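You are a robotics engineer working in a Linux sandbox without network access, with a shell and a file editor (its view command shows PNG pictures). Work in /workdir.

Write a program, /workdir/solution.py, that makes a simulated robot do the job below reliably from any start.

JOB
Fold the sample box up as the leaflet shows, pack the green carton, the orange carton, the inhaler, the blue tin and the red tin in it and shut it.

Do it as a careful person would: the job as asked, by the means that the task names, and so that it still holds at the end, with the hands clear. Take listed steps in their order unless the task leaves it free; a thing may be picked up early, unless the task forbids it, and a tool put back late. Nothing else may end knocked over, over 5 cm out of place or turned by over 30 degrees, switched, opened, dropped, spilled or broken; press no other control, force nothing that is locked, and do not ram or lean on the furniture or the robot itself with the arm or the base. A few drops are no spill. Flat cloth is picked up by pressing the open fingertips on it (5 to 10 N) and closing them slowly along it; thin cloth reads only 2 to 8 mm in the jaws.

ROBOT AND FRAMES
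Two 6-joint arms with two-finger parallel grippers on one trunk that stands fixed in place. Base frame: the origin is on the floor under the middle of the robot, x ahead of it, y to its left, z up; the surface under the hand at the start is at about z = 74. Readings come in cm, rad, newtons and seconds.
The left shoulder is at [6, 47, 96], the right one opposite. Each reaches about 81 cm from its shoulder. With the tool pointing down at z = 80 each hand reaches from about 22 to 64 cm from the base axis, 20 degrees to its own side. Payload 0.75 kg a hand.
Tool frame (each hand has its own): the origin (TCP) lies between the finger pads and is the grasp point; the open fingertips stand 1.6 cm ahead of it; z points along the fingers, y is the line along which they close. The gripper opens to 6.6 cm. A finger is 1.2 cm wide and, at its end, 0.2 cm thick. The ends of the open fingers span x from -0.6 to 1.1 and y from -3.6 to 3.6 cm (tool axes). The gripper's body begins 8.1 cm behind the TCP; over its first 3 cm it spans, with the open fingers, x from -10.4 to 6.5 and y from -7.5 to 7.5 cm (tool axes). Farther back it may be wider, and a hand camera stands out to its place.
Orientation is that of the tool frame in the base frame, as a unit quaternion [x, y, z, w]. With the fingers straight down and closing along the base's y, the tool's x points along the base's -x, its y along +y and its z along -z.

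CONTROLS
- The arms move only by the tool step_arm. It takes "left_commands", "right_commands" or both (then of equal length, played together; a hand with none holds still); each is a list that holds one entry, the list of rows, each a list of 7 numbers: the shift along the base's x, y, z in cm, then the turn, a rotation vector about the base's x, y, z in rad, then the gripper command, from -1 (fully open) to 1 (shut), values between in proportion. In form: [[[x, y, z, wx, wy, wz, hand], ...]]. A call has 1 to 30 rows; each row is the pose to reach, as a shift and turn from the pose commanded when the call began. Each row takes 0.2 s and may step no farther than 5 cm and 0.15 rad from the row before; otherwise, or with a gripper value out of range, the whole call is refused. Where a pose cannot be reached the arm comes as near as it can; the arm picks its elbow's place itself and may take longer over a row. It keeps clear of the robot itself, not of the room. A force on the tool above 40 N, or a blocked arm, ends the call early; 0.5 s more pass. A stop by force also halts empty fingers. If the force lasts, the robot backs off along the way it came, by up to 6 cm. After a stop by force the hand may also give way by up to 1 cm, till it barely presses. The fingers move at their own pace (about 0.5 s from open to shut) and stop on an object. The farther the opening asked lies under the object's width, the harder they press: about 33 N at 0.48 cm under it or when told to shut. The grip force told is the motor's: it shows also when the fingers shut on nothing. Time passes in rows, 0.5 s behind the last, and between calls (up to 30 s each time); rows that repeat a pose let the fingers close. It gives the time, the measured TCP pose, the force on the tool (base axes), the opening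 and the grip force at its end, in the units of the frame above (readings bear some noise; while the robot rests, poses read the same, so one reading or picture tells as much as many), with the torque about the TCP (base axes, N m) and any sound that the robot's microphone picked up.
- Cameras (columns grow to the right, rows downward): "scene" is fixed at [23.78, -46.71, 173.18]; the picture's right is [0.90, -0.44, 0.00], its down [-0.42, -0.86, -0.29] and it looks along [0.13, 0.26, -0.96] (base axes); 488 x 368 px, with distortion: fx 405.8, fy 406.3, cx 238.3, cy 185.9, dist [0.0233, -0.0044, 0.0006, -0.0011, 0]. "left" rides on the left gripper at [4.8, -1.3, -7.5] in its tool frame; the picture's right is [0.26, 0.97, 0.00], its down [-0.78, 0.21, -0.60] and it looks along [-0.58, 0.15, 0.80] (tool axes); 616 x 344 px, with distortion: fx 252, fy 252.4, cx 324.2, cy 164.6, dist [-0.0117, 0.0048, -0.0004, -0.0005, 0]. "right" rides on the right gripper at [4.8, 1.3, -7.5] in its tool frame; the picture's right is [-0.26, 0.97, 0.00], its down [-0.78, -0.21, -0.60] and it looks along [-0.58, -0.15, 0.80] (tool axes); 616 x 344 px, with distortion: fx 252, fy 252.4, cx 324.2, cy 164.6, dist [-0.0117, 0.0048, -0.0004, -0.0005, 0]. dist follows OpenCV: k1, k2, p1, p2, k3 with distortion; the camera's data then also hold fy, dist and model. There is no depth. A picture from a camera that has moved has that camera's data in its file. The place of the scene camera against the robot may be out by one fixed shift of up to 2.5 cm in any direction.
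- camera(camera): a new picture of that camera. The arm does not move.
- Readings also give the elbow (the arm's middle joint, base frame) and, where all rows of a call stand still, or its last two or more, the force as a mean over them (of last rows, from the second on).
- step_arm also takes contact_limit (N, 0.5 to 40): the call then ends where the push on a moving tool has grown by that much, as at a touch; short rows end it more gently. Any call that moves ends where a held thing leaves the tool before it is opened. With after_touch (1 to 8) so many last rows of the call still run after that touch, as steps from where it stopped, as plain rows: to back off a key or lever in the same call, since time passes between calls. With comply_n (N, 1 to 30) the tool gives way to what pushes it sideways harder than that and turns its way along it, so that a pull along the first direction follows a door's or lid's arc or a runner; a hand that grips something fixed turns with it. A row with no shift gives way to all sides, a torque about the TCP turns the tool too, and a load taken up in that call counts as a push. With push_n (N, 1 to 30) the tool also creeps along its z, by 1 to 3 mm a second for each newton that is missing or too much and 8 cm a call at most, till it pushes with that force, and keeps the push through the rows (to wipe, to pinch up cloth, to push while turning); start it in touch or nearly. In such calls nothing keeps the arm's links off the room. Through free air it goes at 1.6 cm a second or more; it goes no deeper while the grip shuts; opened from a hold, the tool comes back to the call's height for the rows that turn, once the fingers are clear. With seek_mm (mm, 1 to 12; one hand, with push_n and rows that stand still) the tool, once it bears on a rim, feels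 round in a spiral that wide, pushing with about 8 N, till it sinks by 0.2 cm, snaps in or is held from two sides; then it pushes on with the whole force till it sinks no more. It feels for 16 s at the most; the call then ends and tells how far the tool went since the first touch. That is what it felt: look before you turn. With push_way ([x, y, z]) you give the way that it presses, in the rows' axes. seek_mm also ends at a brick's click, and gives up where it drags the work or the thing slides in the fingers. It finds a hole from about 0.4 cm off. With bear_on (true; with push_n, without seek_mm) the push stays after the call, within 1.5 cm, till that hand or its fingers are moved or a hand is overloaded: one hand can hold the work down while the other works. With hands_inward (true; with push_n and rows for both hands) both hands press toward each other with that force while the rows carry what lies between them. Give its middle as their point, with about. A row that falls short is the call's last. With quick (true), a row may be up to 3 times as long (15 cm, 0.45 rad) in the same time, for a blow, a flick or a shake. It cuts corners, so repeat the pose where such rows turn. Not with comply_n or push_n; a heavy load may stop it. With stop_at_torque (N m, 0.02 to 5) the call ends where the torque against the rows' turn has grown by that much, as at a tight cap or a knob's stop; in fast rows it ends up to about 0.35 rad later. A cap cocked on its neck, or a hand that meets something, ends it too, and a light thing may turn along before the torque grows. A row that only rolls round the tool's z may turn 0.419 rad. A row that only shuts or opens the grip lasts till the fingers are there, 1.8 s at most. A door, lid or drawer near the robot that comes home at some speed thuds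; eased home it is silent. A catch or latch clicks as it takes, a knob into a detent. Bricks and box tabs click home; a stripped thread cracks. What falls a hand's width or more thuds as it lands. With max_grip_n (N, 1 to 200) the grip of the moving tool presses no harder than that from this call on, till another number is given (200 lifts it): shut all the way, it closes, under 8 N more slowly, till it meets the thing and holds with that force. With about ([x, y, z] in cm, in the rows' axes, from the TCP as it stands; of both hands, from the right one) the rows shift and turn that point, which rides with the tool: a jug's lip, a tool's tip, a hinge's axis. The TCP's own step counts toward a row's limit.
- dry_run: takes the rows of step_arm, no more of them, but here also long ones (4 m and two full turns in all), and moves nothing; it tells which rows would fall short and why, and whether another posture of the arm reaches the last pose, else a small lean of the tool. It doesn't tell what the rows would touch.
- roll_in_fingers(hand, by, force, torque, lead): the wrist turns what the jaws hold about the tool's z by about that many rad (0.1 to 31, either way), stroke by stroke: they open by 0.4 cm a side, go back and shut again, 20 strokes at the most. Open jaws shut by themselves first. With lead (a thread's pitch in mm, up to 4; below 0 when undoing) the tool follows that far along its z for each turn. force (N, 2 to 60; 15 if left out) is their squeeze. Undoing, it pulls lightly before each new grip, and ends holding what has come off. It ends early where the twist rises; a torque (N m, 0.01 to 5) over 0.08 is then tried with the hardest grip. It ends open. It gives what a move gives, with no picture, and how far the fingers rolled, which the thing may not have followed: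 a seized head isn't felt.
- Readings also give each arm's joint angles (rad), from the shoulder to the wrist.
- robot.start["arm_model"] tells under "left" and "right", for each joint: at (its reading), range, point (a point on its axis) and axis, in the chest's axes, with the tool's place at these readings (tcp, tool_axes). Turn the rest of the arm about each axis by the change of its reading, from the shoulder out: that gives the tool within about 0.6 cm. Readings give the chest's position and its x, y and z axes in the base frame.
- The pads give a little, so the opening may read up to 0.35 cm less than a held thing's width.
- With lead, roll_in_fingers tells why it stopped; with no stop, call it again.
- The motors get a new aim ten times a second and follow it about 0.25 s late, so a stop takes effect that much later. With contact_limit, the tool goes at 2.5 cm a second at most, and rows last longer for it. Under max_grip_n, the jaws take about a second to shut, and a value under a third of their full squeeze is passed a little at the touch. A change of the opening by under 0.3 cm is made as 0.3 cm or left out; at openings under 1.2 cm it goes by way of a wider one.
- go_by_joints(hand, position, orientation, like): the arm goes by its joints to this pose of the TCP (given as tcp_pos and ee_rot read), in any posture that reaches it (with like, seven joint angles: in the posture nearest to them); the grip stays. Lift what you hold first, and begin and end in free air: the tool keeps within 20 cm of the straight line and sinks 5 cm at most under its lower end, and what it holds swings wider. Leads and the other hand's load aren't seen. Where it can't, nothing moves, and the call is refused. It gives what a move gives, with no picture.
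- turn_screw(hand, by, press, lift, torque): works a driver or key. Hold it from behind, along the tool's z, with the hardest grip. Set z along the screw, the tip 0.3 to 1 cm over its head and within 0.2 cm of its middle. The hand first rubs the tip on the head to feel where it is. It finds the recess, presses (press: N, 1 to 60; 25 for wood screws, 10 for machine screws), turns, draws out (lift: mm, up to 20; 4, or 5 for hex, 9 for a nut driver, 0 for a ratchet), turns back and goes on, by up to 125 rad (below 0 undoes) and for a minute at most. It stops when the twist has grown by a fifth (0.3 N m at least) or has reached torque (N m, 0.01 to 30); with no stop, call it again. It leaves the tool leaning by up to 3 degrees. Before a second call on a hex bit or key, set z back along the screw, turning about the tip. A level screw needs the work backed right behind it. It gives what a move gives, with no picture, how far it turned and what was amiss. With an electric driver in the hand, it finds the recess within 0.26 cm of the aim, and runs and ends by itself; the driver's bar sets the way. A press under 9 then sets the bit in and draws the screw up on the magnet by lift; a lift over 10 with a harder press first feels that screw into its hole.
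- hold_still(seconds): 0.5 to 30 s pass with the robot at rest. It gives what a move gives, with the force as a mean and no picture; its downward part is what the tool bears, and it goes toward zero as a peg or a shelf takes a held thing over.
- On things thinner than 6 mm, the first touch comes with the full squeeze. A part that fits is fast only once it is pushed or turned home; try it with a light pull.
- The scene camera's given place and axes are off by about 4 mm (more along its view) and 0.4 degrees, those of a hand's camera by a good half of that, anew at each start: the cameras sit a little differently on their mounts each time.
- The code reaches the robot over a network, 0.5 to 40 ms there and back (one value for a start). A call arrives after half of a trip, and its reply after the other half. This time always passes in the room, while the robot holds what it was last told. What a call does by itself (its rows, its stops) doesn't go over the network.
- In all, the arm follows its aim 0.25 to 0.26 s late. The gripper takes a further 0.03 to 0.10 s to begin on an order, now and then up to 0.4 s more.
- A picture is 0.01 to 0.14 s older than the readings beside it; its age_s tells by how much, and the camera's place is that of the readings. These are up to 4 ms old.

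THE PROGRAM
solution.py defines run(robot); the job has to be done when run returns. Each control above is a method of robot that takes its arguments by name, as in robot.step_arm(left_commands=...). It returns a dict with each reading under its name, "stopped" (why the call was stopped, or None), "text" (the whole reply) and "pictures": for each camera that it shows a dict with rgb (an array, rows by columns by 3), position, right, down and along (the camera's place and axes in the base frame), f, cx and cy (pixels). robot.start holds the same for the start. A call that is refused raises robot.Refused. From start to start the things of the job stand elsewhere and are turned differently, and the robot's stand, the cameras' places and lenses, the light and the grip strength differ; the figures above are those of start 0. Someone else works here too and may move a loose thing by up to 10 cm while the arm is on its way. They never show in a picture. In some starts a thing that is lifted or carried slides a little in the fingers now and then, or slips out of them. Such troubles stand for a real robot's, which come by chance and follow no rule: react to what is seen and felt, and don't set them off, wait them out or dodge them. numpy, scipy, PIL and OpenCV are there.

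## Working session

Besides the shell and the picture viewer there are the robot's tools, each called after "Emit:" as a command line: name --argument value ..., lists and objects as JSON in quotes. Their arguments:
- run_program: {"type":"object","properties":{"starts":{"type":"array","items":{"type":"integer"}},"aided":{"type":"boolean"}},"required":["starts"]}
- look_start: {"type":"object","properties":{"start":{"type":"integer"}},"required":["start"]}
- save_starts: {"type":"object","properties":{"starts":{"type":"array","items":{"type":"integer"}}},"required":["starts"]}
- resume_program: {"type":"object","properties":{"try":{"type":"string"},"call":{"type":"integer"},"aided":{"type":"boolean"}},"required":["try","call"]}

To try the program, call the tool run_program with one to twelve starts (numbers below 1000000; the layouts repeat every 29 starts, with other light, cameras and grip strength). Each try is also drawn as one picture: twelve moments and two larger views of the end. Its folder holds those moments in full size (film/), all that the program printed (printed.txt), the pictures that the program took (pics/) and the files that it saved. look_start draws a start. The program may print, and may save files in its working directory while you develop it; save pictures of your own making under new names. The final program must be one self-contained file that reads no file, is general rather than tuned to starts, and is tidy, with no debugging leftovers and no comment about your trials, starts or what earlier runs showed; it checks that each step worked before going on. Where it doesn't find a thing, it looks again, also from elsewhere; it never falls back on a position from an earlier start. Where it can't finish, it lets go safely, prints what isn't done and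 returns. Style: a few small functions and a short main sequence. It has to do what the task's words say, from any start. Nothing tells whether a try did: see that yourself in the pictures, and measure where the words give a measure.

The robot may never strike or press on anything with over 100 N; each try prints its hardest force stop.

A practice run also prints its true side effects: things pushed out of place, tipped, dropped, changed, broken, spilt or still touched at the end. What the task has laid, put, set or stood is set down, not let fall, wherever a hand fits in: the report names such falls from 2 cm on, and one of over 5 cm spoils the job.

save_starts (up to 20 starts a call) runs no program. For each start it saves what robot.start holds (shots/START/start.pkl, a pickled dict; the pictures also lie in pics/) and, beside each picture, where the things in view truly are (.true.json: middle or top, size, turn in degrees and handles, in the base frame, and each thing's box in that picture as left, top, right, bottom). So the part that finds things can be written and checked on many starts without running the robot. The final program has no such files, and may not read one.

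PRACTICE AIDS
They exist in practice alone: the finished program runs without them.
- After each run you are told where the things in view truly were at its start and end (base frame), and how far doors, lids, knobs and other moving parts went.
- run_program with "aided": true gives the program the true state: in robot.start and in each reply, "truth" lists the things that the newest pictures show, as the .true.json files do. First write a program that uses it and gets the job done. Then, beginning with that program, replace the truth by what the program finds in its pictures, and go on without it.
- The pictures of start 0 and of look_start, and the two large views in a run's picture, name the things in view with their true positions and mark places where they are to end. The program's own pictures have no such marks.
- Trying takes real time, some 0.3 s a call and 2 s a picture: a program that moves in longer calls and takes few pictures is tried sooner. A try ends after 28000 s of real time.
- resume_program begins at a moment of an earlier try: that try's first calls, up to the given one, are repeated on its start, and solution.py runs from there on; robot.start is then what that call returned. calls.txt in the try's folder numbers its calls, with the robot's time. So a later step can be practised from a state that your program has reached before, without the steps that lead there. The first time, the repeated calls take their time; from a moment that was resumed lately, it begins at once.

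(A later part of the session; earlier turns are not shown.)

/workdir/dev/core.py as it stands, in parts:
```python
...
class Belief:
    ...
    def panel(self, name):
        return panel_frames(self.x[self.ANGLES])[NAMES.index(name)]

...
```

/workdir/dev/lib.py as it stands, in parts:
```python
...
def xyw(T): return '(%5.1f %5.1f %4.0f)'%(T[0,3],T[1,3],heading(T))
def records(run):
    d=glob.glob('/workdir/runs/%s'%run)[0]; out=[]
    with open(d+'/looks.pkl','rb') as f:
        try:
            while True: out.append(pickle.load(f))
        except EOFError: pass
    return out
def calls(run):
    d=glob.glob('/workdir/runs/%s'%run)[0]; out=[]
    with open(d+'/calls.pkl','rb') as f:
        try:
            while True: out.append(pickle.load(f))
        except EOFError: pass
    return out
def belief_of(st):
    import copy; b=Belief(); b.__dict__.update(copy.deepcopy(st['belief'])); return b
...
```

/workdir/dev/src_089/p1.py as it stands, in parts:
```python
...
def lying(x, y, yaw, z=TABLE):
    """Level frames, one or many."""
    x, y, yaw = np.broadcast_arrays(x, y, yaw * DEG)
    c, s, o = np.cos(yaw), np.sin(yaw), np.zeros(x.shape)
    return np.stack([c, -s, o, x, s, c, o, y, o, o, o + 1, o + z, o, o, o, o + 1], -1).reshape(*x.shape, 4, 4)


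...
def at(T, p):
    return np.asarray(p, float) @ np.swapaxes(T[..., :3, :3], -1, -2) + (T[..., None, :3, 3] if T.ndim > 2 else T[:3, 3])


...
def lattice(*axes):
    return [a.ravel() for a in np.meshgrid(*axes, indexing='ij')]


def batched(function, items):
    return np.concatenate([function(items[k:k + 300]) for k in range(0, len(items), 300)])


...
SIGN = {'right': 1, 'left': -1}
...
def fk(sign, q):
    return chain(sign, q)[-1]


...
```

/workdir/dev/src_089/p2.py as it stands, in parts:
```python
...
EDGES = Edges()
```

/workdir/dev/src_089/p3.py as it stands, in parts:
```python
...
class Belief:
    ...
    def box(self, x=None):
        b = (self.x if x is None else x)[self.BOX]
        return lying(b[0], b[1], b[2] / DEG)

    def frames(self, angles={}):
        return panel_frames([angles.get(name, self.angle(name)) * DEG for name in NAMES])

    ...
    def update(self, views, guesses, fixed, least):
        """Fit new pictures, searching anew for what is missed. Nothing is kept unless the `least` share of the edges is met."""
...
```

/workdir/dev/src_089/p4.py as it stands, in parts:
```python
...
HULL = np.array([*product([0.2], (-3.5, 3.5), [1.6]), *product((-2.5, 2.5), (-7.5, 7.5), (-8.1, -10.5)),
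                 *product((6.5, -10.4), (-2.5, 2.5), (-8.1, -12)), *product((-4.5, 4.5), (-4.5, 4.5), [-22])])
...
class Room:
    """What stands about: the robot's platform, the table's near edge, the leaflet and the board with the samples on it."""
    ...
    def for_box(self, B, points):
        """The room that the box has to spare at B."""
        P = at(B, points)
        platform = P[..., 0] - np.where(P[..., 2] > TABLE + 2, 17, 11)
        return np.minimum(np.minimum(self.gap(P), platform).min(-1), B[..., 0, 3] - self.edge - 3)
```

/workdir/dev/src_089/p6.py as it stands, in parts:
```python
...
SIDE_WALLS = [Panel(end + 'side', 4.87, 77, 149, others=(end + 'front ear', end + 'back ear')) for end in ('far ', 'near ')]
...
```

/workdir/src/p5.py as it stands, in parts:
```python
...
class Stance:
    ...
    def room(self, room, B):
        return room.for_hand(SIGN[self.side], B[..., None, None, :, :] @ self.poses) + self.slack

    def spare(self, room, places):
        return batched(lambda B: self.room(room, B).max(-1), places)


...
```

```bash
cd /workdir && cat runs/089_start43/log.txt | cut -c1-230; ls runs/089_start43; cat dev/cl.py
```

```text
== find the things 0
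leaflet (49.1 -33.4 8.6) board (45.5 16.2 115.0) (27.0 -24.6 -9.7) off (-0.1 -0.5 -0.5) edge 19.5 calib [ 1.18  0.12 -0.   -5.13  0.93 -2.24] [ 0.25  0.1  -0.12  0.57 -0.73  1.51]
== fold the walls 55
> stroke side 1 len 4.9 from -0
look 84.2 (26.0 -24.8 -8.9) off (-0.1 -0.6 -0.3) FS=21 | 0.85
> carry (30.0 -33.0 -8.9)
look 96.1 (29.7 -32.4 -10.9) off (-0.2 -0.6 -0.5) FS=21 FBE=0 | 0.76
> stroke side 1 len 4.9 from 21
   ! 109.5 row 17 (right hand): the held thing left the tool < move press stroke
look 114.3 (28.1 -32.6 -10.4) off (-0.2 -0.5 -0.6) FS=38 | 0.78
> stroke side 1 len 4.9 from 38
look 135.8 (26.3 -32.8 -9.2) off (-0.2 -0.5 -0.6) FS=70 | 0.74
> carry (31.0 -33.0 -10.0)
look 147.9 (31.4 -33.2 -9.2) off (-0.2 -0.6 -0.6) FS=70 | 0.80
> bend_over side 1 len 4.9 from 71
look 167.7 (30.8 -33.4 -8.8) off (-0.2 -0.6 -0.7) FS=84 FFE=-12 FBE=-12 | 0.82
> carry (32.0 -33.0 -20.0)
look 178.4 (32.1 -33.1 -19.6) off (-0.1 -0.6 -0.3) FS=84 FFE=-12 FBE=-12 | 0.83
> stroke side -1 len 4.9 from 0
   ! 180.8  right reach: row 5 (row 5: the arm would meet the robot's body; short by 0.6 cm and 0.0 rad) < move travel stroke
  FAILED in stroke a move was stopped
look 180.8 (32.1 -33.1 -19.6) off (-0.1 -0.6 -0.2) FS=84 FFE=-12 FBE=-12 | 0.83
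> stroke side -1 len 4.9 from 0
   ! 183.5  right reach: row 6 (row 6: the arm would meet the robot's body; short by 2.5 cm and 0.017 rad) < move travel stroke
  FAILED in stroke a move was stopped
look 183.5 (32.1 -33.1 -19.6) off (-0.1 -0.6 -0.2) FS=84 FFE=-12 FBE=-12 | 0.86
> stroke side -1 len 4.9 from -1
   ! 186.3  right reach: row 6 (row 6: the arm would meet the robot's body; short by 2.9 cm and 0.017 rad) < move travel stroke
  FAILED in stroke a move was stopped
look 186.3 (32.1 -33.1 -19.6) off (-0.1 -0.6 -0.2) FS=84 FFE=-12 FBE=-12 | 0.84
> stroke side -1 len 4.9 from -1
   ! 188.9  right reach: row 6 (row 6: the arm would meet the robot's body; short by 2.9 cm and 0.017 rad) < move travel stroke
  FAILED in stroke a move was stopped
look 188.9 (32.1 -33.1 -19.6) off (-0.1 -0.6 -0.2) FS=84 FFE=-12 FBE=-12 NS=0 | 0.84
> stroke side 1 len 4.9 from -1
   ! 196.5  right reach: row 30 (row 30: the arm would meet the robot's body; short by 1.8 cm and 0.017 rad) < move travel stroke
  FAILED in stroke a move was stopped
   ! 197.2  right reach: row 1 (row 1: the arm would meet the robot's body; short by 0.5 cm and 0.017 rad) < move let_go release
look 200.1 (32.1 -33.1 -19.6) off (-0.1 -0.7 -0.3) FS=84 FFE=-12 FBE=-12 | 0.85
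> stroke side 1 len 4.9 from -0
   ! 202.8  right reach: row 6 (row 6: the arm would meet the robot's body; short by 2.7 cm and 0.017 rad) < move travel stroke
  FAILED in stroke a move was stopped
look 202.8 (32.1 -33.1 -19.6) off (-0.1 -0.6 -0.3) FS=84 FFE=-12 FBE=-12 | 0.87
> stroke side 1 len 4.9 from -1
   ! 204.5  right reach: row 1 (row 1: the arm would meet the robot's body; short by 0.4 cm and 0.0 rad) < move travel stroke
  FAILED in stroke a move was stopped
look 204.5 (32.1 -33.1 -19.6) off (-0.1 -0.6 -0.3) FS=84 FFE=-12 FBE=-12 | 0.86
> stroke side 1 len 4.9 from -0
   ! 206.3  right reach: row 1 (row 1: the arm would meet the robot's body; short by 0.4 cm and 0.017 rad) < move travel stroke
  FAILED in stroke a move was stopped
look 206.3 (32.1 -33.1 -19.6) off (-0.1 -0.6 -0.3) FS=84 FFE=-12 FBE=-12 | 0.85
> stroke side 1 len 4.9 from 1
   ! 209.1  right reach: row 6 (row 6: the arm would meet the robot's body; short by 3.0 cm and 0.017 rad) < move travel stroke
  FAILED in stroke a move was stopped
look 209.1 (32.1 -33.1 -19.6) off (-0.1 -0.6 -0.3) FS=84 FFE=-12 FBE=-12 | 0.85
> stroke side -1 len 4.9 from 0
   ! 216.7  right reach: row 30 (row 30: the arm would meet the robot's body; short by 2.5 cm and 0.017 rad) < move travel stroke
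  FAILED in stroke a move was stopped
look 216.7 (32.1 -33.1 -19.6) off (-0.1 -0.6 -0.3) FS=84 FFE=-12 FBE=-12 | 0.85
> stroke side -1 len 4.9 from -1
   ! 219.3  right reach: row 6 (row 6: the arm would meet the robot's body; short by 3.0 cm and 0.017 rad) < move travel stroke
  FAILED in stroke a move was stopped
look 219.3 (32.1 -33.1 -19.6) off (-0.1 -0.6 -0.2) FS=84 FFE=-12 FBE=-12 NS=0 | 0.85
> stroke side -1 len 4.9 from -1
   ! 222.1  right reach: row 6 (row 6: the arm would meet the robot's body; short by 2.7 cm and 0.017 rad) < move travel stroke
  FAILED in stroke a move was stopped
look 222.1 (32.1 -33.1 -19.6) off (-0.1 -0.7 -0.2) FS=84 FFE=-12 FBE=-12 NS=0 | 0.84
> stroke side 1 len 4.9 from -1
   ! 229.6  right reach: row 30 (row 30: the arm would meet the robot's body; short by 2.7 cm and 0.017 rad) < move travel stroke
  FAILED in stroke a move was stopped
look 229.6 (32.1 -33.1 -19.6) off (-0.1 -0.6 -0.3) FS=84 FFE=-12 FBE=-12 | 0.84
> stroke side -1 len 4.9 from 0
   ! 237.2  right reach: row 30 (row 30: the arm would meet the robot's body; short by 2.6 cm and 0.017 rad) < move travel stroke
  FAILED in stroke a move was stopped
look 237.2 (32.1 -33.1 -19.6) off (-0.1 -0.6 -0.2) FS=84 FFE=-12 FBE=-12 | 0.83
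STOPPED the near side does not stand 237 File "solution.py", line 25, in need
cpu 31 mem 244
calls.pkl
calls.txt
film
film.png
log.txt
looks.pkl
pics
printed.txt
solution.py
"""cl.py RUN t0 t1 [crease] : calls with the fingertips in the (true box) crease frame"""
from lib import *
run,t0,t1=sys.argv[1],float(sys.argv[2]),float(sys.argv[3])
C=crease(sys.argv[4]) if len(sys.argv)>4 else np.eye(4)
recs=records(run); st=min(recs,key=lambda r:abs(r['after']['t']-t0))['after']; b=belief_of(st)
tb=st['truth']['sample box']; old={}
for t,name,kw,r,br,who in calls(run):
    if not t0<=t<=t1: continue
    side='left' if 'left_commands' in kw else 'right'
    m=re.match(r'\((\S+) (\S+) (\S+)\) tilt (\S+) (.*)',br)
    if m:
        B=lying(*map(float,m.groups()[:3])); new=dict(x.split('=') for x in m[5].split())
        if 'off' not in old: old['off']=inv(B)@b.box()
        ch=' '.join('%s=%s'%kv for kv in new.items() if old.get(kv[0])!=kv[1]); old.update(new); B=B@old['off']
    else: B,ch=b.box(),''
    T=inv(B@C)@fk(SIGN[side],np.delete(r[side+'_joint angles'],2)+b.x[Belief.JOINTS[side]]); w=r[side+'_gripper_width']
    f=lambda p:'(%.1f %.1f %.1f)'%tuple(p)
    o={k:v for k,v in kw.items() if 'commands' not in k and k!='push_way'}
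    print('%.1f'%t,side[0],who[:8],'n%d'%len(kw[side+'_commands'][0]),' '.join('%s=%s'%(k[:4],v) for k,v in o.items()),f(at(T,TIP-Y*w/2)),f(at(T,TIP+Y*w/2)),'w%.2f g%.0f'%(w,r[side+'_grip_force']),'F(%.0f %.0f %.0f)'%tuple((B@C)[:3,:3].T@r[side+'_wrist_force']),m and '[%s %s %s t%s]'%m.groups()[:4],ch,'STOP' if r['stopped'] else '')
```

```bash
cd /workdir/dev && cat lib.py && cat > /tmp/a.py <<'E'
from lib import *
for t,name,kw,r,br,who in calls('089_start43'):
    if 178<t<240 and 'reach' in r['text']:
        T=fk(1,np.delete(r['right_joint angles'],2))
        print('%.1f'%t,np.round(T[:3,3],1),'z',np.round(T[:3,2],2),'x',np.round(T[:3,0],2),'q',np.round(np.delete(r['right_joint angles'],2),2),'elbow',r['right_elbow'],len(kw['right_commands'][0]),[l[30:130] for l in r['text'].split('\n') if 'reach' in l][0][-70:])
E
PYTHONPATH=. python /tmp/a.py; grep -h "robot's body" ../runs/*/log.txt | wc -l; grep -l "robot's body" ../runs/*/log.txt
```

```text
import glob,os,sys,pickle,json,time
for _f in sorted(glob.glob('/workdir/src/p[0-9].py')): exec(compile(open(_f).read(),_f,'exec'),globals())
np.set_printoptions(precision=2,suppress=True,linewidth=170)
def things(n):
    T={}
    for f in glob.glob(f'/workdir/shots/{n}/pics/*.true.json'):
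        for t in json.load(open(f))['things']: T[t['name']]=t
    return T
def grid(ims,n):
    ims=list(ims); h=max(i.shape[0] for i in ims); w=max(i.shape[1] for i in ims)
    ims=[cv2.copyMakeBorder(i,0,h-i.shape[0],0,w-i.shape[1],0) for i in ims]
    while len(ims)%n: ims.append(ims[0]*0)
    return np.vstack([np.hstack(ims[i:i+n]) for i in range(0,len(ims),n)])
def xyw(T): return '(%5.1f %5.1f %4.0f)'%(T[0,3],T[1,3],heading(T))
def records(run):
    d=glob.glob('/workdir/runs/%s'%run)[0]; out=[]
    with open(d+'/looks.pkl','rb') as f:
        try:
            while True: out.append(pickle.load(f))
        except EOFError: pass
    return out
def calls(run):
    d=glob.glob('/workdir/runs/%s'%run)[0]; out=[]
    with open(d+'/calls.pkl','rb') as f:
        try:
            while True: out.append(pickle.load(f))
        except EOFError: pass
    return out
def belief_of(st):
    import copy; b=Belief(); b.__dict__.update(copy.deepcopy(st['belief'])); return b
def views_of(rec,b):
    return [View(n,dict(p,rgb=cv2.imdecode(p['png'],1)),b) for n,p in rec['pics']]
def bgr(v,label=''):
    im=np.ascontiguousarray(v.pic['rgb'][:,:,::-1]); cv2.putText(im,label,(4,16),0,0.55,(255,0,255),2); return im
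def load_pic(f):
    j=json.load(open(f[:-4]+'.json')); j=j.get('camera',j) if isinstance(j.get('camera'),dict) else j
    j['rgb']=cv2.imread(f)[:,:,::-1].copy(); return j

TRUE = {'front': 'front wall', 'top': 'wall top', 'inner': 'inner wall', 'back': 'back wall', 'lid': 'lid', 'flap': 'lid flap'}
for _a, _b in (('far', 'left'), ('near', 'right')):
    TRUE.update({_a + ' side': _b + ' side', _a + ' front ear': _b + ' front ear', _a + ' back ear': _b + ' back ear', _a + ' wing': _b + ' lid wing'})
SHORT = {n: ''.join(w[0] for w in n.split()).upper() if ' ' in n else n for n in TRUE}
117
../runs/042_start5/log.txt
../runs/043_start5/log.txt
../runs/064_start5/log.txt
../runs/065_start5/log.txt
../runs/070_start5/log.txt
../runs/079_start14/log.txt
../runs/082_start1/log.txt
../runs/082_start12/log.txt
../runs/082_start8/log.txt
../runs/082_start9/log.txt
../runs/086_start14/log.txt
../runs/089_start31/log.txt
../runs/089_start43/log.txtTraceback (most recent call last):
  File "/tmp/a.py", line 1, in <module>
    from lib import *
  File "/workdir/dev/lib.py", line 2, in <module>
    for _f in sorted(glob.glob('/workdir/src/p[0-9].py')): exec(compile(open(_f).read(),_f,'exec'),globals())
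                                                           ~~~~^^^^^^^^^^^^^^^^^^^^^^^^^^^^^^^^^^^^^^^^^^^^^^
  File "/workdir/src/p1.py", line 9, in <module>
    import cv2
ModuleNotFoundError: No module named 'cv2'
```

View /workdir/runs/089_start43/film.png

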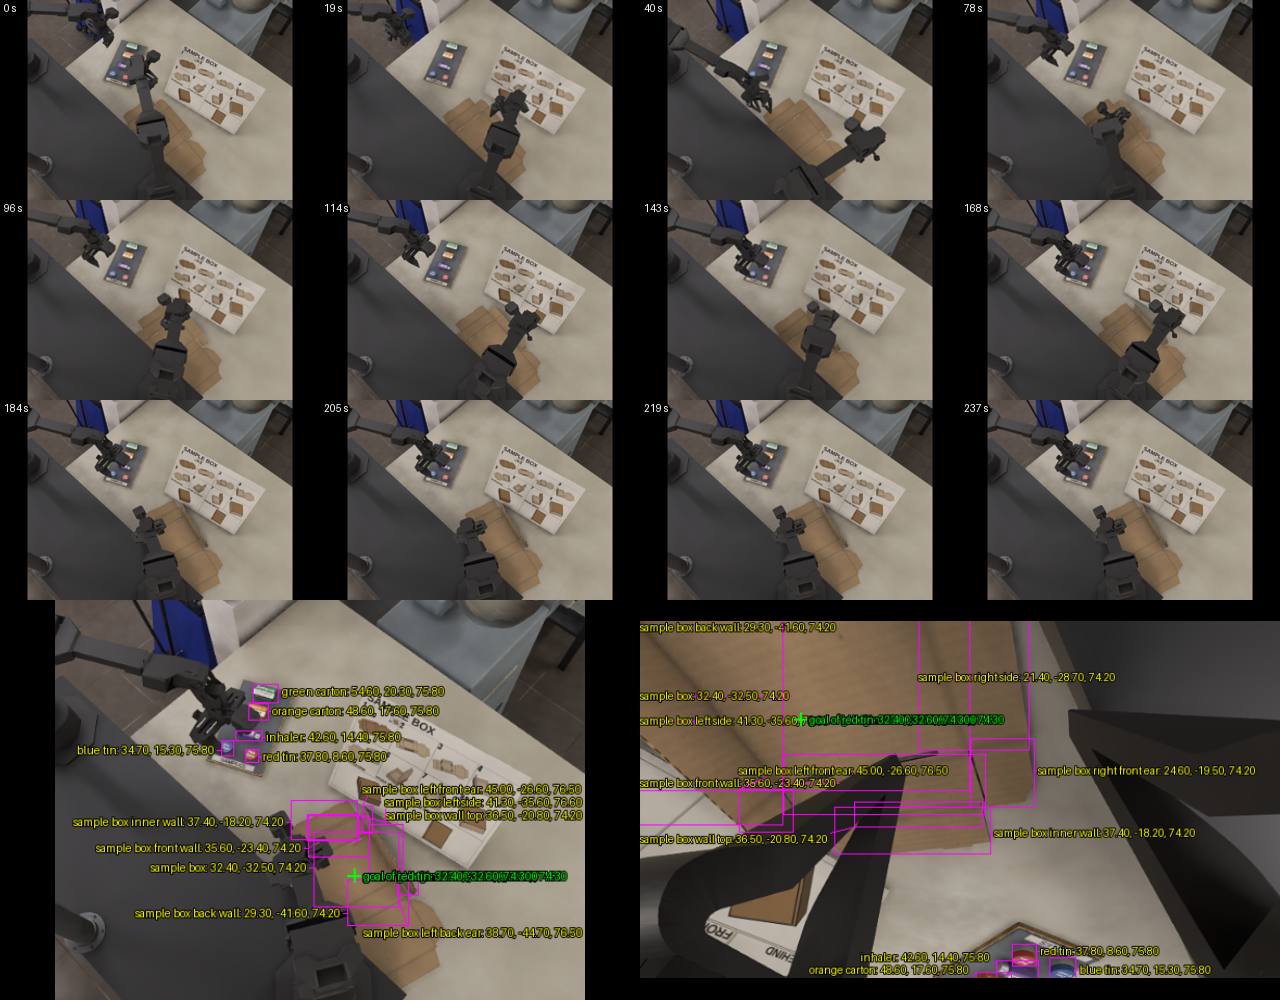

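```bash
cd /workdir/dev && cat > a1.py <<'E'
from lib import *
for d in sorted(glob.glob('../runs/0[6-9]*/calls.pkl')):
  run=d.split('/')[-2]
  if "robot's body" not in open(d[:-9]+'log.txt').read(): continue
  n=0
  for c in calls(run):
    t,name,kw,r=c[:4]
    if "robot's body" in r['text']:
        side='left' if 'left_commands' in kw else 'right'
        T=fk(SIGN[side],np.delete(r[side+'_joint angles'],2)); P=at(T,HULL)
        n+=1
        if n<7: print(run,'%.1f'%t,side[0],c[-1],np.round(T[:3,3],1),'z',np.round(T[:3,2],2),'x',np.round(T[:3,0],2),len(kw[side+'_commands'][0]),re.findall(r'row \d+: the arm would meet the robot.s body; short by \S+',r['text'])[0][:6],r['text'].split('short by')[1][:5])
E
python a1.py; python cl.py 089_start43 178 205 | cut -c1-200
```

```text
079_start14 128.2 r press [ 29.2 -24.2  76.2] z [ 0.48 -0.1  -0.87] x [-0.26 -0.97 -0.02] 15 row 5:  0.1 
079_start14 129.4 r press [ 29.2 -24.3  76.1] z [ 0.48 -0.11 -0.87] x [-0.26 -0.97 -0.02] 10 row 1:  0.8 
079_start14 130.2 r let_go [ 29.2 -24.3  76.1] z [ 0.48 -0.11 -0.87] x [-0.26 -0.97 -0.02] 2 row 1:  0.6 
079_start14 130.9 r let_go [ 29.2 -24.3  76.1] z [ 0.48 -0.11 -0.87] x [-0.26 -0.97 -0.02] 2 row 1:  0.7 
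079_start14 131.6 r let_go [ 29.2 -24.3  76.1] z [ 0.48 -0.11 -0.87] x [-0.26 -0.97 -0.02] 2 row 1:  0.7 
079_start14 136.8 r travel [ 29.7 -24.3  76.5] z [ 0.49 -0.11 -0.87] x [-0.26 -0.96 -0.03] 12 row 1:  3.6 
082_start1 569.9 r act [ 23.2 -23.4  78.6] z [-0.04  0.04 -1.  ] x [0.22 0.97 0.03] 13 row 2:  1.9 
082_start12 757.4 r carry [ 22.1 -11.   79.5] z [-0.01 -0.03 -1.  ] x [-0.23 -0.97  0.03] 5 row 2:  1.3 
082_start12 758.1 r let_go [ 22.1 -11.   79.5] z [-0.01 -0.03 -1.  ] x [-0.23 -0.97  0.03] 2 row 1:  0.8 
082_start12 771.5 r carry [ 21.9 -11.4  79.9] z [-0.01 -0.03 -1.  ] x [ 0.23  0.97 -0.03] 5 row 2:  2.0 
082_start12 772.2 r let_go [ 21.8 -11.5  79.9] z [-0.02 -0.03 -1.  ] x [ 0.23  0.97 -0.03] 2 row 1:  0.8 
082_start12 785.7 r carry [ 22.  -11.   79.7] z [-0.01 -0.03 -1.  ] x [-0.22 -0.97  0.03] 5 row 2:  1.6 
082_start12 786.4 r let_go [ 22.  -11.   79.7] z [-0.01 -0.03 -1.  ] x [-0.22 -0.97  0.03] 2 row 1:  0.8 
082_start8 539.4 r act [ 23.  -28.1  79.3] z [-0.03 -0.03 -1.  ] x [-0.1  -0.99  0.04] 13 row 1:  0.4 
082_start9 138.5 r press [ 33.3 -23.5  76.6] z [ 0.75 -0.18 -0.64] x [-0.22 -0.97  0.01] 6 row 2:  0.0 
086_start14 174.3 r press [ 26.  -29.9  76.3] z [ 0.07  0.03 -1.  ] x [-0.15 -0.99 -0.04] 5 row 1:  0.1 
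086_start14 175.0 r let_go [ 25.9 -30.   76.3] z [ 0.07  0.03 -1.  ] x [-0.15 -0.99 -0.04] 2 row 1:  0.6 
089_start31 962.0 l press [ 23.9 -14.2  75.9] z [ 0.07 -0.35 -0.93] x [-1.   -0.02 -0.06] 5 row 1:  1.5 
089_start31 962.7 l let_go [ 23.9 -14.1  75.7] z [ 0.07 -0.34 -0.94] x [-1.   -0.02 -0.06] 2 row 1:  1.7 
089_start31 1014.5 l press [ 24.1 -14.   75.8] z [ 0.06 -0.35 -0.93] x [-1.   -0.01 -0.06] 5 row 1:  1.5 
089_start31 1015.2 l let_go [ 24.1 -14.   75.8] z [ 0.06 -0.35 -0.93] x [-1.   -0.01 -0.06] 2 row 1:  1.7 
089_start31 1065.6 l press [ 24.  -13.7  75.6] z [ 0.06 -0.34 -0.94] x [-1.   -0.01 -0.06] 5 row 1:  1.4 
089_start31 1066.3 l let_go [ 24.  -13.7  75.5] z [ 0.06 -0.34 -0.94] x [-1.   -0.01 -0.06] 2 row 1:  1.5 
089_start43 180.8 r travel [ 21.2 -26.   85.3] z [ 0.03  0.02 -1.  ] x [-0.45 -0.89 -0.03] 7 row 5:  0.6 
089_start43 183.5 r travel [ 20.7 -25.9  85.1] z [ 0.02  0.   -1.  ] x [-0.45 -0.89 -0.01] 7 row 6:  2.5 
089_start43 186.3 r travel [ 20.8 -25.5  85.1] z [ 0.03  0.02 -1.  ] x [-0.45 -0.89 -0.03] 7 row 6:  2.9 
089_start43 188.9 r travel [ 20.7 -25.9  85.2] z [ 0.03  0.02 -1.  ] x [-0.44 -0.9  -0.04] 7 row 6:  2.9 
089_start43 196.5 r travel [ 21.1 -26.2  84.7] z [ 0.04  0.03 -1.  ] x [0.46 0.89 0.04] 30 row 30  1.8 
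089_start43 197.2 r let_go [ 21.1 -26.2  84.6] z [ 0.04  0.03 -1.  ] x [0.46 0.89 0.04] 2 row 1:  0.5 
178.4 r travel n6  (3.1 -0.3 13.3) (-3.5 -0.3 13.3) w6.58 g0 F(5 6 -2) [32.4 -32.5 -19.3 t0] FS=84 FFE=-12 FBE=-12 
180.8 r travel n7  (-8.6 2.4 10.0) (-15.1 2.3 9.5) w6.58 g0 F(1 -0 3) [32.4 -32.5 -19.3 t0]  
183.5 r travel n7  (-9.0 2.2 9.7) (-15.6 2.2 9.3) w6.58 g0 F(-1 -4 1) [32.4 -32.5 -19.3 t0]  
186.3 r travel n7  (-9.2 2.7 9.8) (-15.7 2.7 9.3) w6.58 g0 F(2 4 -0) [32.4 -32.5 -19.3 t0]  
188.9 r travel n7  (-9.1 2.3 9.9) (-15.7 2.2 9.4) w6.58 g0 F(0 4 -1) [32.4 -32.5 -19.3 t0]  
196.5 r travel n30  (-15.2 2.6 8.9) (-8.7 2.6 9.4) w6.58 g0 F(1 1 4) [32.4 -32.5 -19.3 t0]  
197.2 r let_go n2 max_=200 (-15.2 2.5 8.8) (-8.6 2.5 9.3) w6.58 g0 F(-0 -1 2) [32.4 -32.5 -19.3 t0]  
198.1 r let_go n2 max_=200 (-13.3 2.9 8.5) (-6.8 2.9 9.0) w6.58 g0 F(-2 -6 0) [32.4 -32.5 -19.3 t0]  
198.8 r let_go n1  (-13.4 2.9 9.7) (-6.8 2.8 10.2) w6.58 g0 F(-0 -1 -6) [32.4 -32.5 -19.3 t0]  
200.1 r let_go n4  (-13.4 2.7 17.9) (-6.8 2.7 18.4) w6.58 g0 F(1 0 -4) [32.4 -32.5 -19.3 t0]  
202.8 r travel n7  (-15.3 2.5 9.5) (-8.7 2.5 10.0) w6.58 g0 F(0 0 4) [32.4 -32.5 -19.3 t0]  
204.5 r travel n7  (-15.4 2.5 9.5) (-8.8 2.5 10.0) w6.58 g0 F(1 0 3) [32.4 -32.5 -19.3 t0]  
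```

```bash
cd /workdir && python dev/lg.py 086_start14 | cut -c1-1500 | head -5; cd dev; cat > a2.py <<'E'
from lib import *
rec=records('089_start43')
for r in rec[:8]:
    st=r['after']; b=belief_of(st); room=Room(); room.__dict__.update(st['room'])
    print(st['t'],xyw(b.box()),[ (p.name,round(p.stance.room(room,b.box()).max(),2)) for p in SIDE_WALLS])
for r in (rec[0],rec[6]):
  st=r['after']; b=belief_of(st); room=Room(); room.__dict__.update(st['room'])
  F=b.frames()[EDGES.panel[::5]]; points=at(F,EDGES.point[::5,None])[:,0]
  B=lying(*lattice(np.arange(24,47),np.arange(-45,-3,1.5),np.arange(-45,46,5)))
  free=batched(lambda s:room.for_box(s,points),B); B=B[free>0.3]; free=free[free>0.3]
  for p in SIDE_WALLS:
    sp=p.stance.spare(room,B); i=np.argsort(-sp)[:6]
    print(p.name,[(xyw(B[k]),round(sp[k],1),round(free[k],1)) for k in i])
E
python a2.py
```

```text
##### 086_start14
== find the things 0
== fold the walls 57 s+ FS=16 @26,-25,-9 t84; s+ FS=32 t102; s+ FS=70 t123; carry (31.0 -27.0 -10.0)  @31,-27,-9 t135; B FS=82 FFE=-5 FBE=-5 t156; carry (37.0 -33.0 0.0)  @37,-33,0 t168; s- !174.3[right reach: row 1 (row 1: the arm would meet the robot's body; short by 0.1 cm and 0.0 ra land] FAILED in stroke a move was stopped !175.0[right reach: row 1 (row 1: the arm would meet the robot's body; short by 0.6 cm and 0.017  release] FFE=0 t178; s+ NS=17 t207; s- NS=34 t232; s- NS=68 t252; carry (37.0 -33.0 0.0)  t265; B NS=79 t287; E ff carry (33.0 -33.0 0.0)  @33,-33,-0 t299; FFE=68 @34,-34,7 t325; straighten fside E fb !341.0[r held thing left the tool act] !342.1[r force at 49 N act] FBE=70 @35,-34,-2 t348; straighten fside E nb carry (36.0 -19.5 0.0)  @36,-19,-0 t362; NBE=68 t387; straighten nside E nf carry (35.0 -16.5 -10.0)  @34,-16,-10 t400; !416.9[r held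 thing left the tool act] NFE=76 t426; straighten nside  t439; s- top=13 t461; s- top=24 @34,-20,-10 t480; s- top=32 t498; s- top=76 t518; s- front=25 FS=74 @33,-23,-8 t540; s- front=45 top=66 t560;
== lock the front wall 560 straighten fside front=40 FS=81 FFE=76(-9) t572; straighten nside carry (37.0 -7.5 -30.0) FFE=76(-8) @37,-8,-28 t585;  t600;  t607; bear_on roll_over squeeze_home !704.5[heard: click, click insist] front=90 top=80 inner=99 FS=89 FFE=90 FBE=56(+11) NS=89 NFE=90 t714;
55.3 ( 27.0 -24.6  -10) [('far side', np.float64(0.37)), ('near side', np.float64(-7.37))]
84.2 ( 26.0 -24.8   -9) [('far side', np.float64(-0.65)), ('near side', np.float64(-8.44))]
96.1 ( 29.7 -32.4  -11) [('far side', np.float64(3.13)), ('near side', np.float64(-4.74))]
114.3 ( 28.1 -32.6  -10) [('far side', np.float64(1.53)), ('near side', np.float64(-6.17))]
135.8 ( 26.3 -32.8   -9) [('far side', np.float64(-0.31)), ('near side', np.float64(-8.08))]
147.9 ( 31.4 -33.2   -9) [('far side', np.float64(2.44)), ('near side', np.float64(-3.56))]
167.7 ( 30.8 -33.4   -9) [('far side', np.float64(2.44)), ('near side', np.float64(-4.14))]
178.4 ( 32.1 -33.1  -20) [('far side', np.float64(3.03)), ('near side', np.float64(-1.66))]
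far side [('( 31.0 -33.0  -20)', np.float64(3.6), np.float64(0.4)), ('( 30.0 -34.5  -15)', np.float64(3.3), np.float64(1.0)), ('( 30.0 -33.0  -15)', np.float64(3.3), np.float64(1.0)), ('( 31.0 -34.5  -20)', np.float64(3.3), np.float64(0.4)), ('( 31.0 -30.0  -15)', np.float64(3.3), np.float64(0.3)), ('( 30.0 -33.0  -10)', np.float64(3.1), np.float64(2.0))]
near side [('( 33.0 -25.5   10)', np.float64(-2.0), np.float64(0.5)), ('( 33.0 -27.0    5)', np.float64(-2.2), np.float64(0.4)), ('( 33.0 -28.5    5)', np.float64(-2.4), np.float64(0.6)), ('( 33.0 -27.0   10)', np.float64(-2.4), np.float64(0.7)), ('( 33.0 -28.5   10)', np.float64(-2.4), np.float64(0.8)), ('( 31.0 -33.0  -20)', np.float64(-2.5), np.float64(0.4))]
far side [('( 31.0 -33.0  -20)', np.float64(3.6), np.float64(0.4)), ('( 31.0 -31.5  -20)', np.float64(3.6), np.float64(0.4)), ('( 32.0 -30.0  -20)', np.float64(3.6), np.float64(0.5)), ('( 32.0 -31.5  -20)', np.float64(3.4), np.float64(0.7)), ('( 31.0 -30.0  -20)', np.float64(3.4), np.float64(0.4)), ('( 32.0 -28.5  -20)', np.float64(3.4), np.float64(0.3))]
near side [('( 36.0 -31.5    0)', np.float64(-1.7), np.float64(0.4)), ('( 36.0 -15.0   -5)', np.float64(-1.7), np.float64(0.3)), ('( 36.0 -27.0    5)', np.float64(-1.7), np.float64(0.3)), ('( 35.0 -15.0    0)', np.float64(-1.7), np.float64(0.7)), ('( 36.0 -28.5    5)', np.float64(-1.7), np.float64(0.5)), ('( 36.0 -30.0    5)', np.float64(-1.7), np.float64(0.7))]
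```

```bash
cd /workdir && python dev/lg.py 089_start31 | cut -c1-2500; grep leaflet runs/089_start31/log.txt; python dev/lg.py 082_start2 | cut -c1-1500 | tail -5; ls runs | grep -E "start(2|31)$"
```

```text
##### 089_start31
== find the things 0
== fold the walls 61 s+ FS=24 @36,-32,-2 t86; s+ FS=39 t103; s+ FS=70 @33,-32,-0 t124; B !138.0[r force at 46 N bend_over] FS=82 FFE=-22 FBE=-21 t143; carry (44.0 -30.0 0.0)  @44,-30,-0 t155; s- NS=22 t176; s- NS=36 t193; s- NS=72 t213; B !225.7[r force at 40 N bend_over] NS=78 NFE=-9 NBE=-9 t231; E ff FS=75 FFE=66 @44,-32,8 t258; straighten fside FS=82 t268; E fb FS=75 FBE=70 t294; straighten fside FS=83 t305; E nb NBE=67 t330; straighten nside !336.6[r held thing left the tool attempts]  t343; E nf NFE=70 t368; straighten nside s- top=16 t391; s- top=24 t411; s-  t427; s- top=31 inner=6 t447; s- top=60 @44,-35,8 t466; s- top=73 t486; s- front=13 FS=76 t511; s- front=30 NS=72 t530; s- front=43 top=66 @43,-38,11 t549;
== lock the front wall 549 straighten fside front=37 FS=82 FFE=75(-9) t560; straighten nside NS=79 t570; carry (28.0 -13.5 0.0) front=44 FFE=78(-12) @29,-14,-0 t590; FFE=78(-12) t597; bear_on roll_over squeeze_home !654.3[heard: click, click insist] front=90 top=82 inner=97 FS=90 FFE=90 NS=89 NFE=90 NBE=61 t664;
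== crease the lid 664 carry (37.0 -33.0 20.0)  @37,-33,20 t677; s+ flap=30 t703; s+ flap=61 t723; s- FW=31 @35,-32,18 t746; s- FW=88 t766; B FW=99 t786; carry (37.0 -31.5 20.0)  t802; s- NW=23 t823; s- NW=42 t840; s- NW=76 t859; B NW=93 t880;
== raise the lid 880 spread_ear 1 FBE=86 @37,-30,23 t896; spread_ear -1 NBE=88 t910; carry (30.0 -12.0 20.0)  @30,-13,20 t926; carry (31.0 -13.5 25.0)  t936; carry (29.0 -13.5 5.0)  @29,-14,5 t947; bear_on !962.0[left reach: row 1 (row 1: the arm would meet the robot's body; short by 1.5 cm and 0.035 r land] FAILED in bear_on a move was stopped !962.7[left reach: row 1 (row 1: the arm would meet the robot's body; short by 1.7 cm and 0.035 r release]  t969; carry (31.0 -13.5 25.0)  @31,-14,25 t987; carry (29.0 -13.5 5.0)  @29,-14,5 t1003; bear_on !1014.5[left reach: row 1 (row 1: the arm would meet the robot's body; short by 1.5 cm and 0.035 r land] FAILED in bear_on a move was stopped !1015.2[left reach: row 1 (row 1: the arm would meet the robot's body; short by 1.7 cm and 0.035 r release]  t1022; carry (31.0 -13.5 25.0)  @31,-13,25 t1039; carry (29.0 -13.5 5.0)  @29,-13,5 t1055; bear_on !1065.6[left reach: row 1 (row 1: the arm would meet the robot's body; short by 1.4 cm and 0.035 r land] FAILED in bear_on a move was stopped !1066.3[left reach: row 1 (row 1: the arm would meet the robot's body; short by 1.5 cm and 0.035 r release]  t1072;
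STOPPED the back wall does not stand 1072 File "solution.py", line 25, in need
leaflet (65.6 -33.1 -14.6) board (42.0 6.8 21.0) (36.9 -31.1 -2.4) off (0.9 0.3 0.4) edge 21.0 calib [-1.19 -0.06 -0.35  3.9  -1.74 -1.02] [-1.82 -0.38  0.37  3.79 -1.42  1.59]
##### 082_start2
== find the things 0
== fold the walls 62 s+ FS=14 @36,-32,-2 t90; s+ FS=30 t108; s+ FS=70 t128; B FS=84 FFE=-14 FBE=-14 t148; carry (44.0 -31.5 0.0)  @44,-31,-0 t162; s- NS=22 t181; s- NS=36 t198; s- NS=58 t216; s- NS=71 t234; B !247.1[r force at 51 N bend_over] NS=79 NFE=-11 NBE=-11 t252; E ff FS=77 FFE=66 @43,-33,1 t277; straighten fside E fb FBE=70 t300; straighten fside E nb NS=74 NBE=66 t324; straighten nside NS=80 t336; E nf NFE=71 t360; straighten nside  t373; s- top=5 t396; s- top=6(+11) inner=12(-15) t417; s- top=7(+17) inner=18(-20) @42,-36,2 t434; s- top=7(+23) inner=25(-24) t451; s- top=9(+56) inner=60(-60) t468; s- top=10(+69) inner=73(-75) t486; s- front=17 top=10(+69) inner=74(-74) FS=72 @41,-38,4 t506; s- front=28 top=10(+70) inner=74(-75) NS=71 t523; s- front=45(-8) top=9(+64) inner=62(-62) t540;
== lock the front wall 540 straighten fside front=39(-6) top=9(+65) inner=62(-61) FS=83 FFE=77(-10) t553; straighten nside top=9(+65) inner=62(-61) FFE=76(-9) NS=80 t564; carry (28.0 -13.5 0.0) front=46(-14) top=9(+67) inner=62(-60) FFE=80(-13) @29,-14,-0 t583; front=46(-17) top=9(+67) inner=62(-61) FFE=80(-12) t591; bear_on roll_over squeeze_home !715.5[l force at 40 N release] front=52 top=33(+49) inner=74(+24) NS=79(+11) NFE=79(+11) share 0.71 again t735; top=33(+49) inner=74(+23) FFE=82(+8) NS=79(+10) NFE=79(+11) t741; bear_on roll_over squeeze_home !862.5[l force at 40 N release] top=34(+48) inner=74(+23) FFE=82(+8) NS=85 share 0.72 again t884; top=34(+48) inner=74(+23) FFE=82(+8) t890; bear_on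 roll_over squeeze_home !1021.0[l force at 40 N release] top=34(+48) inner=74(+23) FFE=82(+8) NFE=81(+9) @29,-13,-9 share 0.69 again t1040; top=34(+48) inner=74(+23) FFE=82(+8) NFE=81(+9) t1046; bear_on roll_over squeeze_home !1171.0[l force at 40 N release] top=34(+48) inner=74(+23) FFE=82(+8) share 0.71 again t1190; top=34(+48) inner=74(+23) FFE=82(+8) t1196; bear_on roll_over squeeze_home !1325.6[l force at 40 N release] front=39 top=20(-10) inner=74(+11) FFE=74(+16) NS=80(+11) NFE=75(+15) share 0.80 again t1343;
STOPPED the front wall is not locked 1343 File "solution.py", line 25, in need
078_start2
082_start2
083_start2
084_start2
085_start2
089_start31
```

View /workdir/runs/089_start31/film.png

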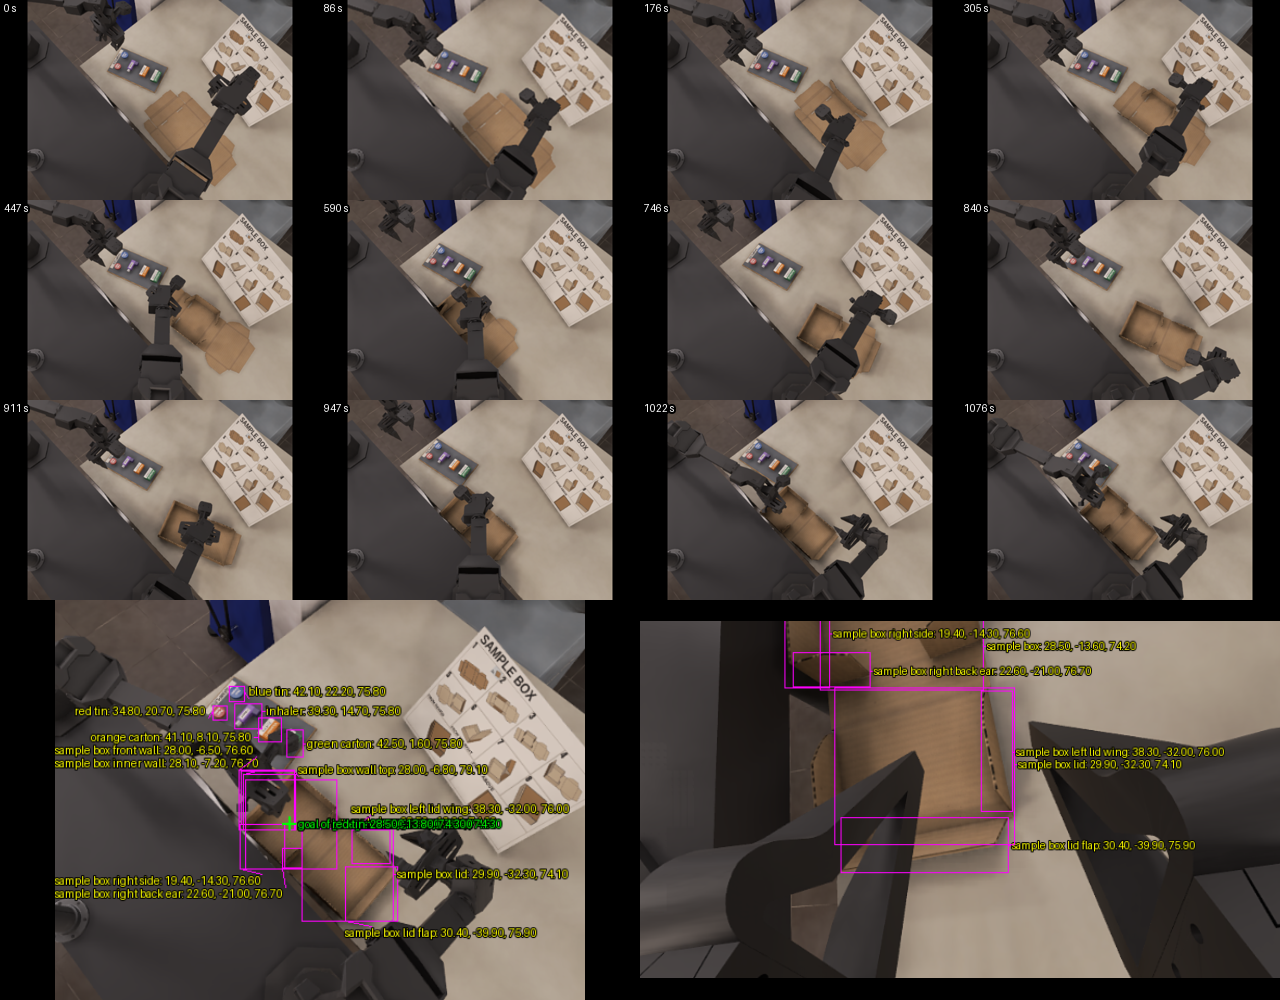

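```bash
cd /workdir/dev && cat > a3.py <<'E'
from lib import *
last=None
for r in records(sys.argv[1]):
    st=r['after']; b=belief_of(st)
    n=[k for k in st['truth'] if 'board' in k or 'tray' in k or k=='green carton']
    s=[(k,st['truth'][k]['centre'][:2],st['truth'][k]['yaw']) for k in n]
    if s!=last: print(st['t'],xyw(b.box()),s)
    last=s
print(list(st['truth']))
E
python a3.py 089_start31; python cl.py 089_start31 570 600 | cut -c1-200; cat ../runs/089_start31/printed.txt | tail -20; ls ../runs/089_start31/pics | awk -F_ '{print $1}' | tail -1
```

```text
61.4 ( 36.9 -31.1   -2) [('green carton', [44.7, -4.5], -159.0), ('sample board', [40.9, 5.6], -159.0)]
589.9 ( 28.8 -14.3   -0) [('green carton', [43.2, -1.5], -165.0), ('sample board', [40.9, 5.6], -159.0)]
596.8 ( 28.7 -14.3   -0) [('green carton', [43.2, -1.5], -165.0), ('sample board', [40.3, 9.0], -165.0)]
925.7 ( 30.5 -12.7   20) [('green carton', [42.5, 1.6], -169.0), ('sample board', [40.3, 9.0], -165.0)]
969.1 ( 29.4 -13.4    5) [('green carton', [42.5, 1.6], -169.0), ('sample board', [40.3, 12.3], -169.0)]
['sample box', 'green carton', 'inside', 'orange carton', 'inhaler', 'blue tin', 'red tin', 'left back ear', 'left side', 'sample board', 'back wall', 'left lid wing', 'left front ear', 'lid', 'leaflet', 'front wall', 'right lid wing', 'lid flap', 'right back ear', 'right side', 'wall top', 'inner wall', 'right front ear']
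570.4 r travel n6  (-12.8 9.1 13.4) (-6.2 9.1 13.4) w6.55 g0 F(-6 -3 -1) [42.8 -38.2 11.0 t0] front=36 top=66 inner=6 FS=81 FFE=74 FBE=69 NS=79 NFE=71 NBE=66 NW=1 
573.7 l travel n10  (-5.2 62.5 22.1) (1.4 62.3 21.7) w6.59 g0 F(4 -7 -1) [42.8 -38.2 11.0 t0]  
580.3 r travel n30  (10.9 -0.1 6.0) (7.9 -0.1 6.1) w2.99 g0 F(1 1 3) [42.8 -38.2 11.0 t0]  
582.5 r carry n5 max_=200 (9.3 0.0 2.5) (9.1 0.0 2.5) w0.18 g33 F(-2 -1 6) [43.0 -38.2 11.0 t0] FS=88 FFE=83 
586.7 r carry n18  (9.2 0.2 2.6) (9.0 0.2 2.6) w0.18 g33 F(-4 -10 4) [28.1 -14.3 -0.6 t1] front=50 back=-1 FS=89 FFE=86 NFE=76 
588.2 r carry n4  (10.0 1.1 6.7) (7.0 1.1 6.7) w2.99 g0 F(0 0 -6) [28.0 -14.5 -0.6 t0] front=44 FS=81 FFE=78 NFE=73 
589.9 r travel n6  (2.5 -8.4 13.4) (-4.1 -8.4 13.3) w6.59 g0 F(5 7 -2) [28.0 -14.5 -0.6 t0] NS=76 
593.3 r travel n12  (7.9 -30.4 25.4) (1.3 -29.9 25.4) w6.59 g0 F(-5 -1 -3) [28.0 -14.5 -0.6 t0] FW=1 
596.8 l travel n15  (-0.4 11.5 15.1) (-0.4 16.1 10.4) w6.59 g0 F(1 -1 4) [28.0 -14.5 -0.6 t0]  
600.0 r travel n11  (1.2 -7.5 7.0) (-1.8 -7.6 7.0) w3.02 g0 F(1 -0 3) [28.0 -14.5 -0.6 t0]  
772
```

```bash
cd /workdir && for n in 57 41 53; do python dev/lg.py 089_start$n | cut -c1-3000 | tail -5; grep leaflet runs/089_start$n/log.txt; done
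```

```text
  1314.9 inhaler (26.3 -10.4 91.0) in box (-4.7 1.1 91.7) off (-0.3 -0.3 1.0) z 75.2 tilt 0
  1314.9 blue tin (34.1 -16.7 79.3) in box (3.1 -5.1 80.0) off (-0.5 -0.7 1.3) z 75.2 tilt 0
  1314.9 red tin (29.1 -16.6 89.2) in box (-1.8 -5.1 89.9) off (-0.1 -0.5 1.2) z 75.2 tilt 0
== shut the lid 1315 lower_lid tuck_flap !1358.0[l force at 40 N lower] FAILED in tuck_flap a move was stopped back=50 lid=46 share 0.89 again t1376; lower_lid tuck_flap back=51(-17) lid=51(+20) flap=43(+46) @31,-8,-1 share 0.63 again t1443; lower_lid tuck_flap flap=43(+45) share 0.67 again t1508;
STOPPED the lid does not stay shut 1508 File "solution.py", line 25, in need
leaflet (56.3 -19.9 -3.6) board (43.2 27.0 140.0) (30.2 -11.9 25.2) off (0.4 -0.0 0.4) edge 20.5 calib [ 1.32  0.03 -0.36 -2.07 -1.59  0.76] [-1.23 -0.02  0.12  1.96  0.23  2.05]
  1238.0 inhaler (26.4 -9.8 91.7) in box (-4.6 1.3 91.9) off (-0.3 -0.9 2.7) z 75.2 tilt 0
  1238.0 blue tin (33.5 -16.0 119.7) in box (2.5 -4.9 120.0) off (1.0 0.4 178.7) z 75.2 tilt 0
  1238.0 red tin (28.9 -16.3 129.7) in box (-2.1 -5.2 129.9) off (1.1 0.2 178.7) z 75.2 tilt 0
== shut the lid 1238 lower_lid tuck_flap !1280.6[l force at 40 N lower] FAILED in tuck_flap a move was stopped back=50 lid=46 share 0.96 again t1298; lower_lid tuck_flap !1345.8[r force at 40 N lower] FAILED in tuck_flap a move was stopped top=95(-13) inner=84(+13) @31,-8,1 share 0.95 again t1363; lower_lid tuck_flap !1403.0[r force at 40 N lower] FAILED in tuck_flap a move was stopped top=95(-13) inner=84(+13) share 0.95 again t1420;
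STOPPED the lid does not stay shut 1420 File "solution.py", line 25, in need
leaflet (52.6 -21.3 -6.4) board (44.5 27.8 166.0) (34.1 -6.8 -14.6) off (0.9 0.0 -0.2) edge 21.0 calib [-0.4   0.09 -0.15 -0.13 -1.67 -4.92] [-0.49 -0.08 -0.04  1.8  -2.55 -0.46]
  1431.3 orange carton (31.4 -8.7 92.0) in box (0.1 2.1 91.2) off (-0.6 0.5 1.0) z 75.2 tilt 0
  1431.3 inhaler (26.7 -8.8 95.9) in box (-4.6 2.1 95.1) off (0.3 0.6 2.9) z 75.2 tilt 0
  1431.3 blue tin (34.0 -15.6 119.9) in box (2.5 -4.8 119.1) off (-0.2 0.8 -5.1) z 75.2 tilt 0
  1431.3 red tin (29.3 -15.9 109.9) in box (-2.1 -5.0 109.1) off (0.1 0.6 -4.1) z 75.2 tilt 0
STOPPED not all of the samples lie in the box 1431 File "solution.py", line 25, in need
leaflet (65.7 -28.4 5.0) board (59.0 14.5 155.0) (38.7 -25.0 -9.7) off (-0.6 -0.2 -0.5) edge 24.25 calib [ 0.39 -0.13  0.13 -1.19  1.79 -1.32] [ 1.16  0.63 -0.65 -3.52  1.97 -0.34]
```

```bash
cd /workdir && cat runs/089_start50/log.txt | cut -c1-220 | tail -32
```

```text
== fold the walls 61
> stroke side 1 len 4.9 from -0
look 92.1 (36.4 -21.1 -0.8) off (0.6 0.5 0.9) FS=12 | 0.85
> stroke side 1 len 4.9 from 12
   ! 104.7 row 18 (right hand): the force at 40 N  < move press stroke
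look 110.1 (34.6 -21.5 -0.5) off (0.7 0.6 0.6) FS=26 | 0.85
> stroke side 1 len 4.9 from 26
look 130.2 (33.4 -21.8 -0.1) off (0.7 0.5 0.5) FS=27 | 0.86
> stroke side 1 len 4.9 from 26
look 150.5 (31.5 -22.2 0.1) off (0.7 0.4 0.7) FS=43 | 0.84
> stroke side 1 len 4.9 from 43
look 171.3 (30.0 -22.6 0.6) off (0.6 0.4 0.6) FS=75 | 0.78
> bend_over side 1 len 4.9 from 75
look 191.9 (29.6 -22.8 0.7) off (0.7 0.4 0.7) FS=84 FFE=-8 FBE=-8 | 0.81
> carry (42.0 -22.5 0.0)
look 204.4 (42.2 -22.8 -0.2) off (0.7 0.6 1.0) FS=84 FFE=-8 FBE=-8 | 0.87
> stroke side -1 len 4.9 from -0
   ! 218.3 row 16 (right hand): the held thing left the tool < move press stroke
look 223.3 (43.2 -23.1 -0.2) off (0.6 0.6 0.9) FS=83 FFE=-8 FBE=-8 NS=16(-3) | 0.87
> stroke side -1 len 4.9 from 13
look 242.7 (43.4 -23.3 0.0) off (0.7 0.6 0.6) FS=83 FFE=-8 FBE=-8 NS=29(-3) NBE=0(+3) | 0.85
> stroke side -1 len 4.9 from 26
look 262.9 (43.0 -23.2 0.7) off (0.7 0.6 0.7) FS=83 FFE=-8 FBE=-8 NS=35 NBE=0 | 0.85
> stroke side -1 len 4.9 from 34
look 282.1 (42.0 -23.4 -0.1) off (0.7 0.6 1.0) FS=83 FFE=-8 FBE=-8 NS=74 NFE=-1 NBE=-1 | 0.84
> bend_over side -1 len 4.9 from 74
   ! 294.7 row 7 (right hand): the held thing left the tool < move press bend_over
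   ! 295.8 row 3 (right hand): the force at 42 N  < move press bend_over
   ! 296.8 row 3 (right hand): the force at 40 N  < move press bend_over
  FAILED in bend_over a move was stopped
STOPPED the box cannot be made out 338 File "solution.py", line 902, in look
cpu 32 mem 243
```

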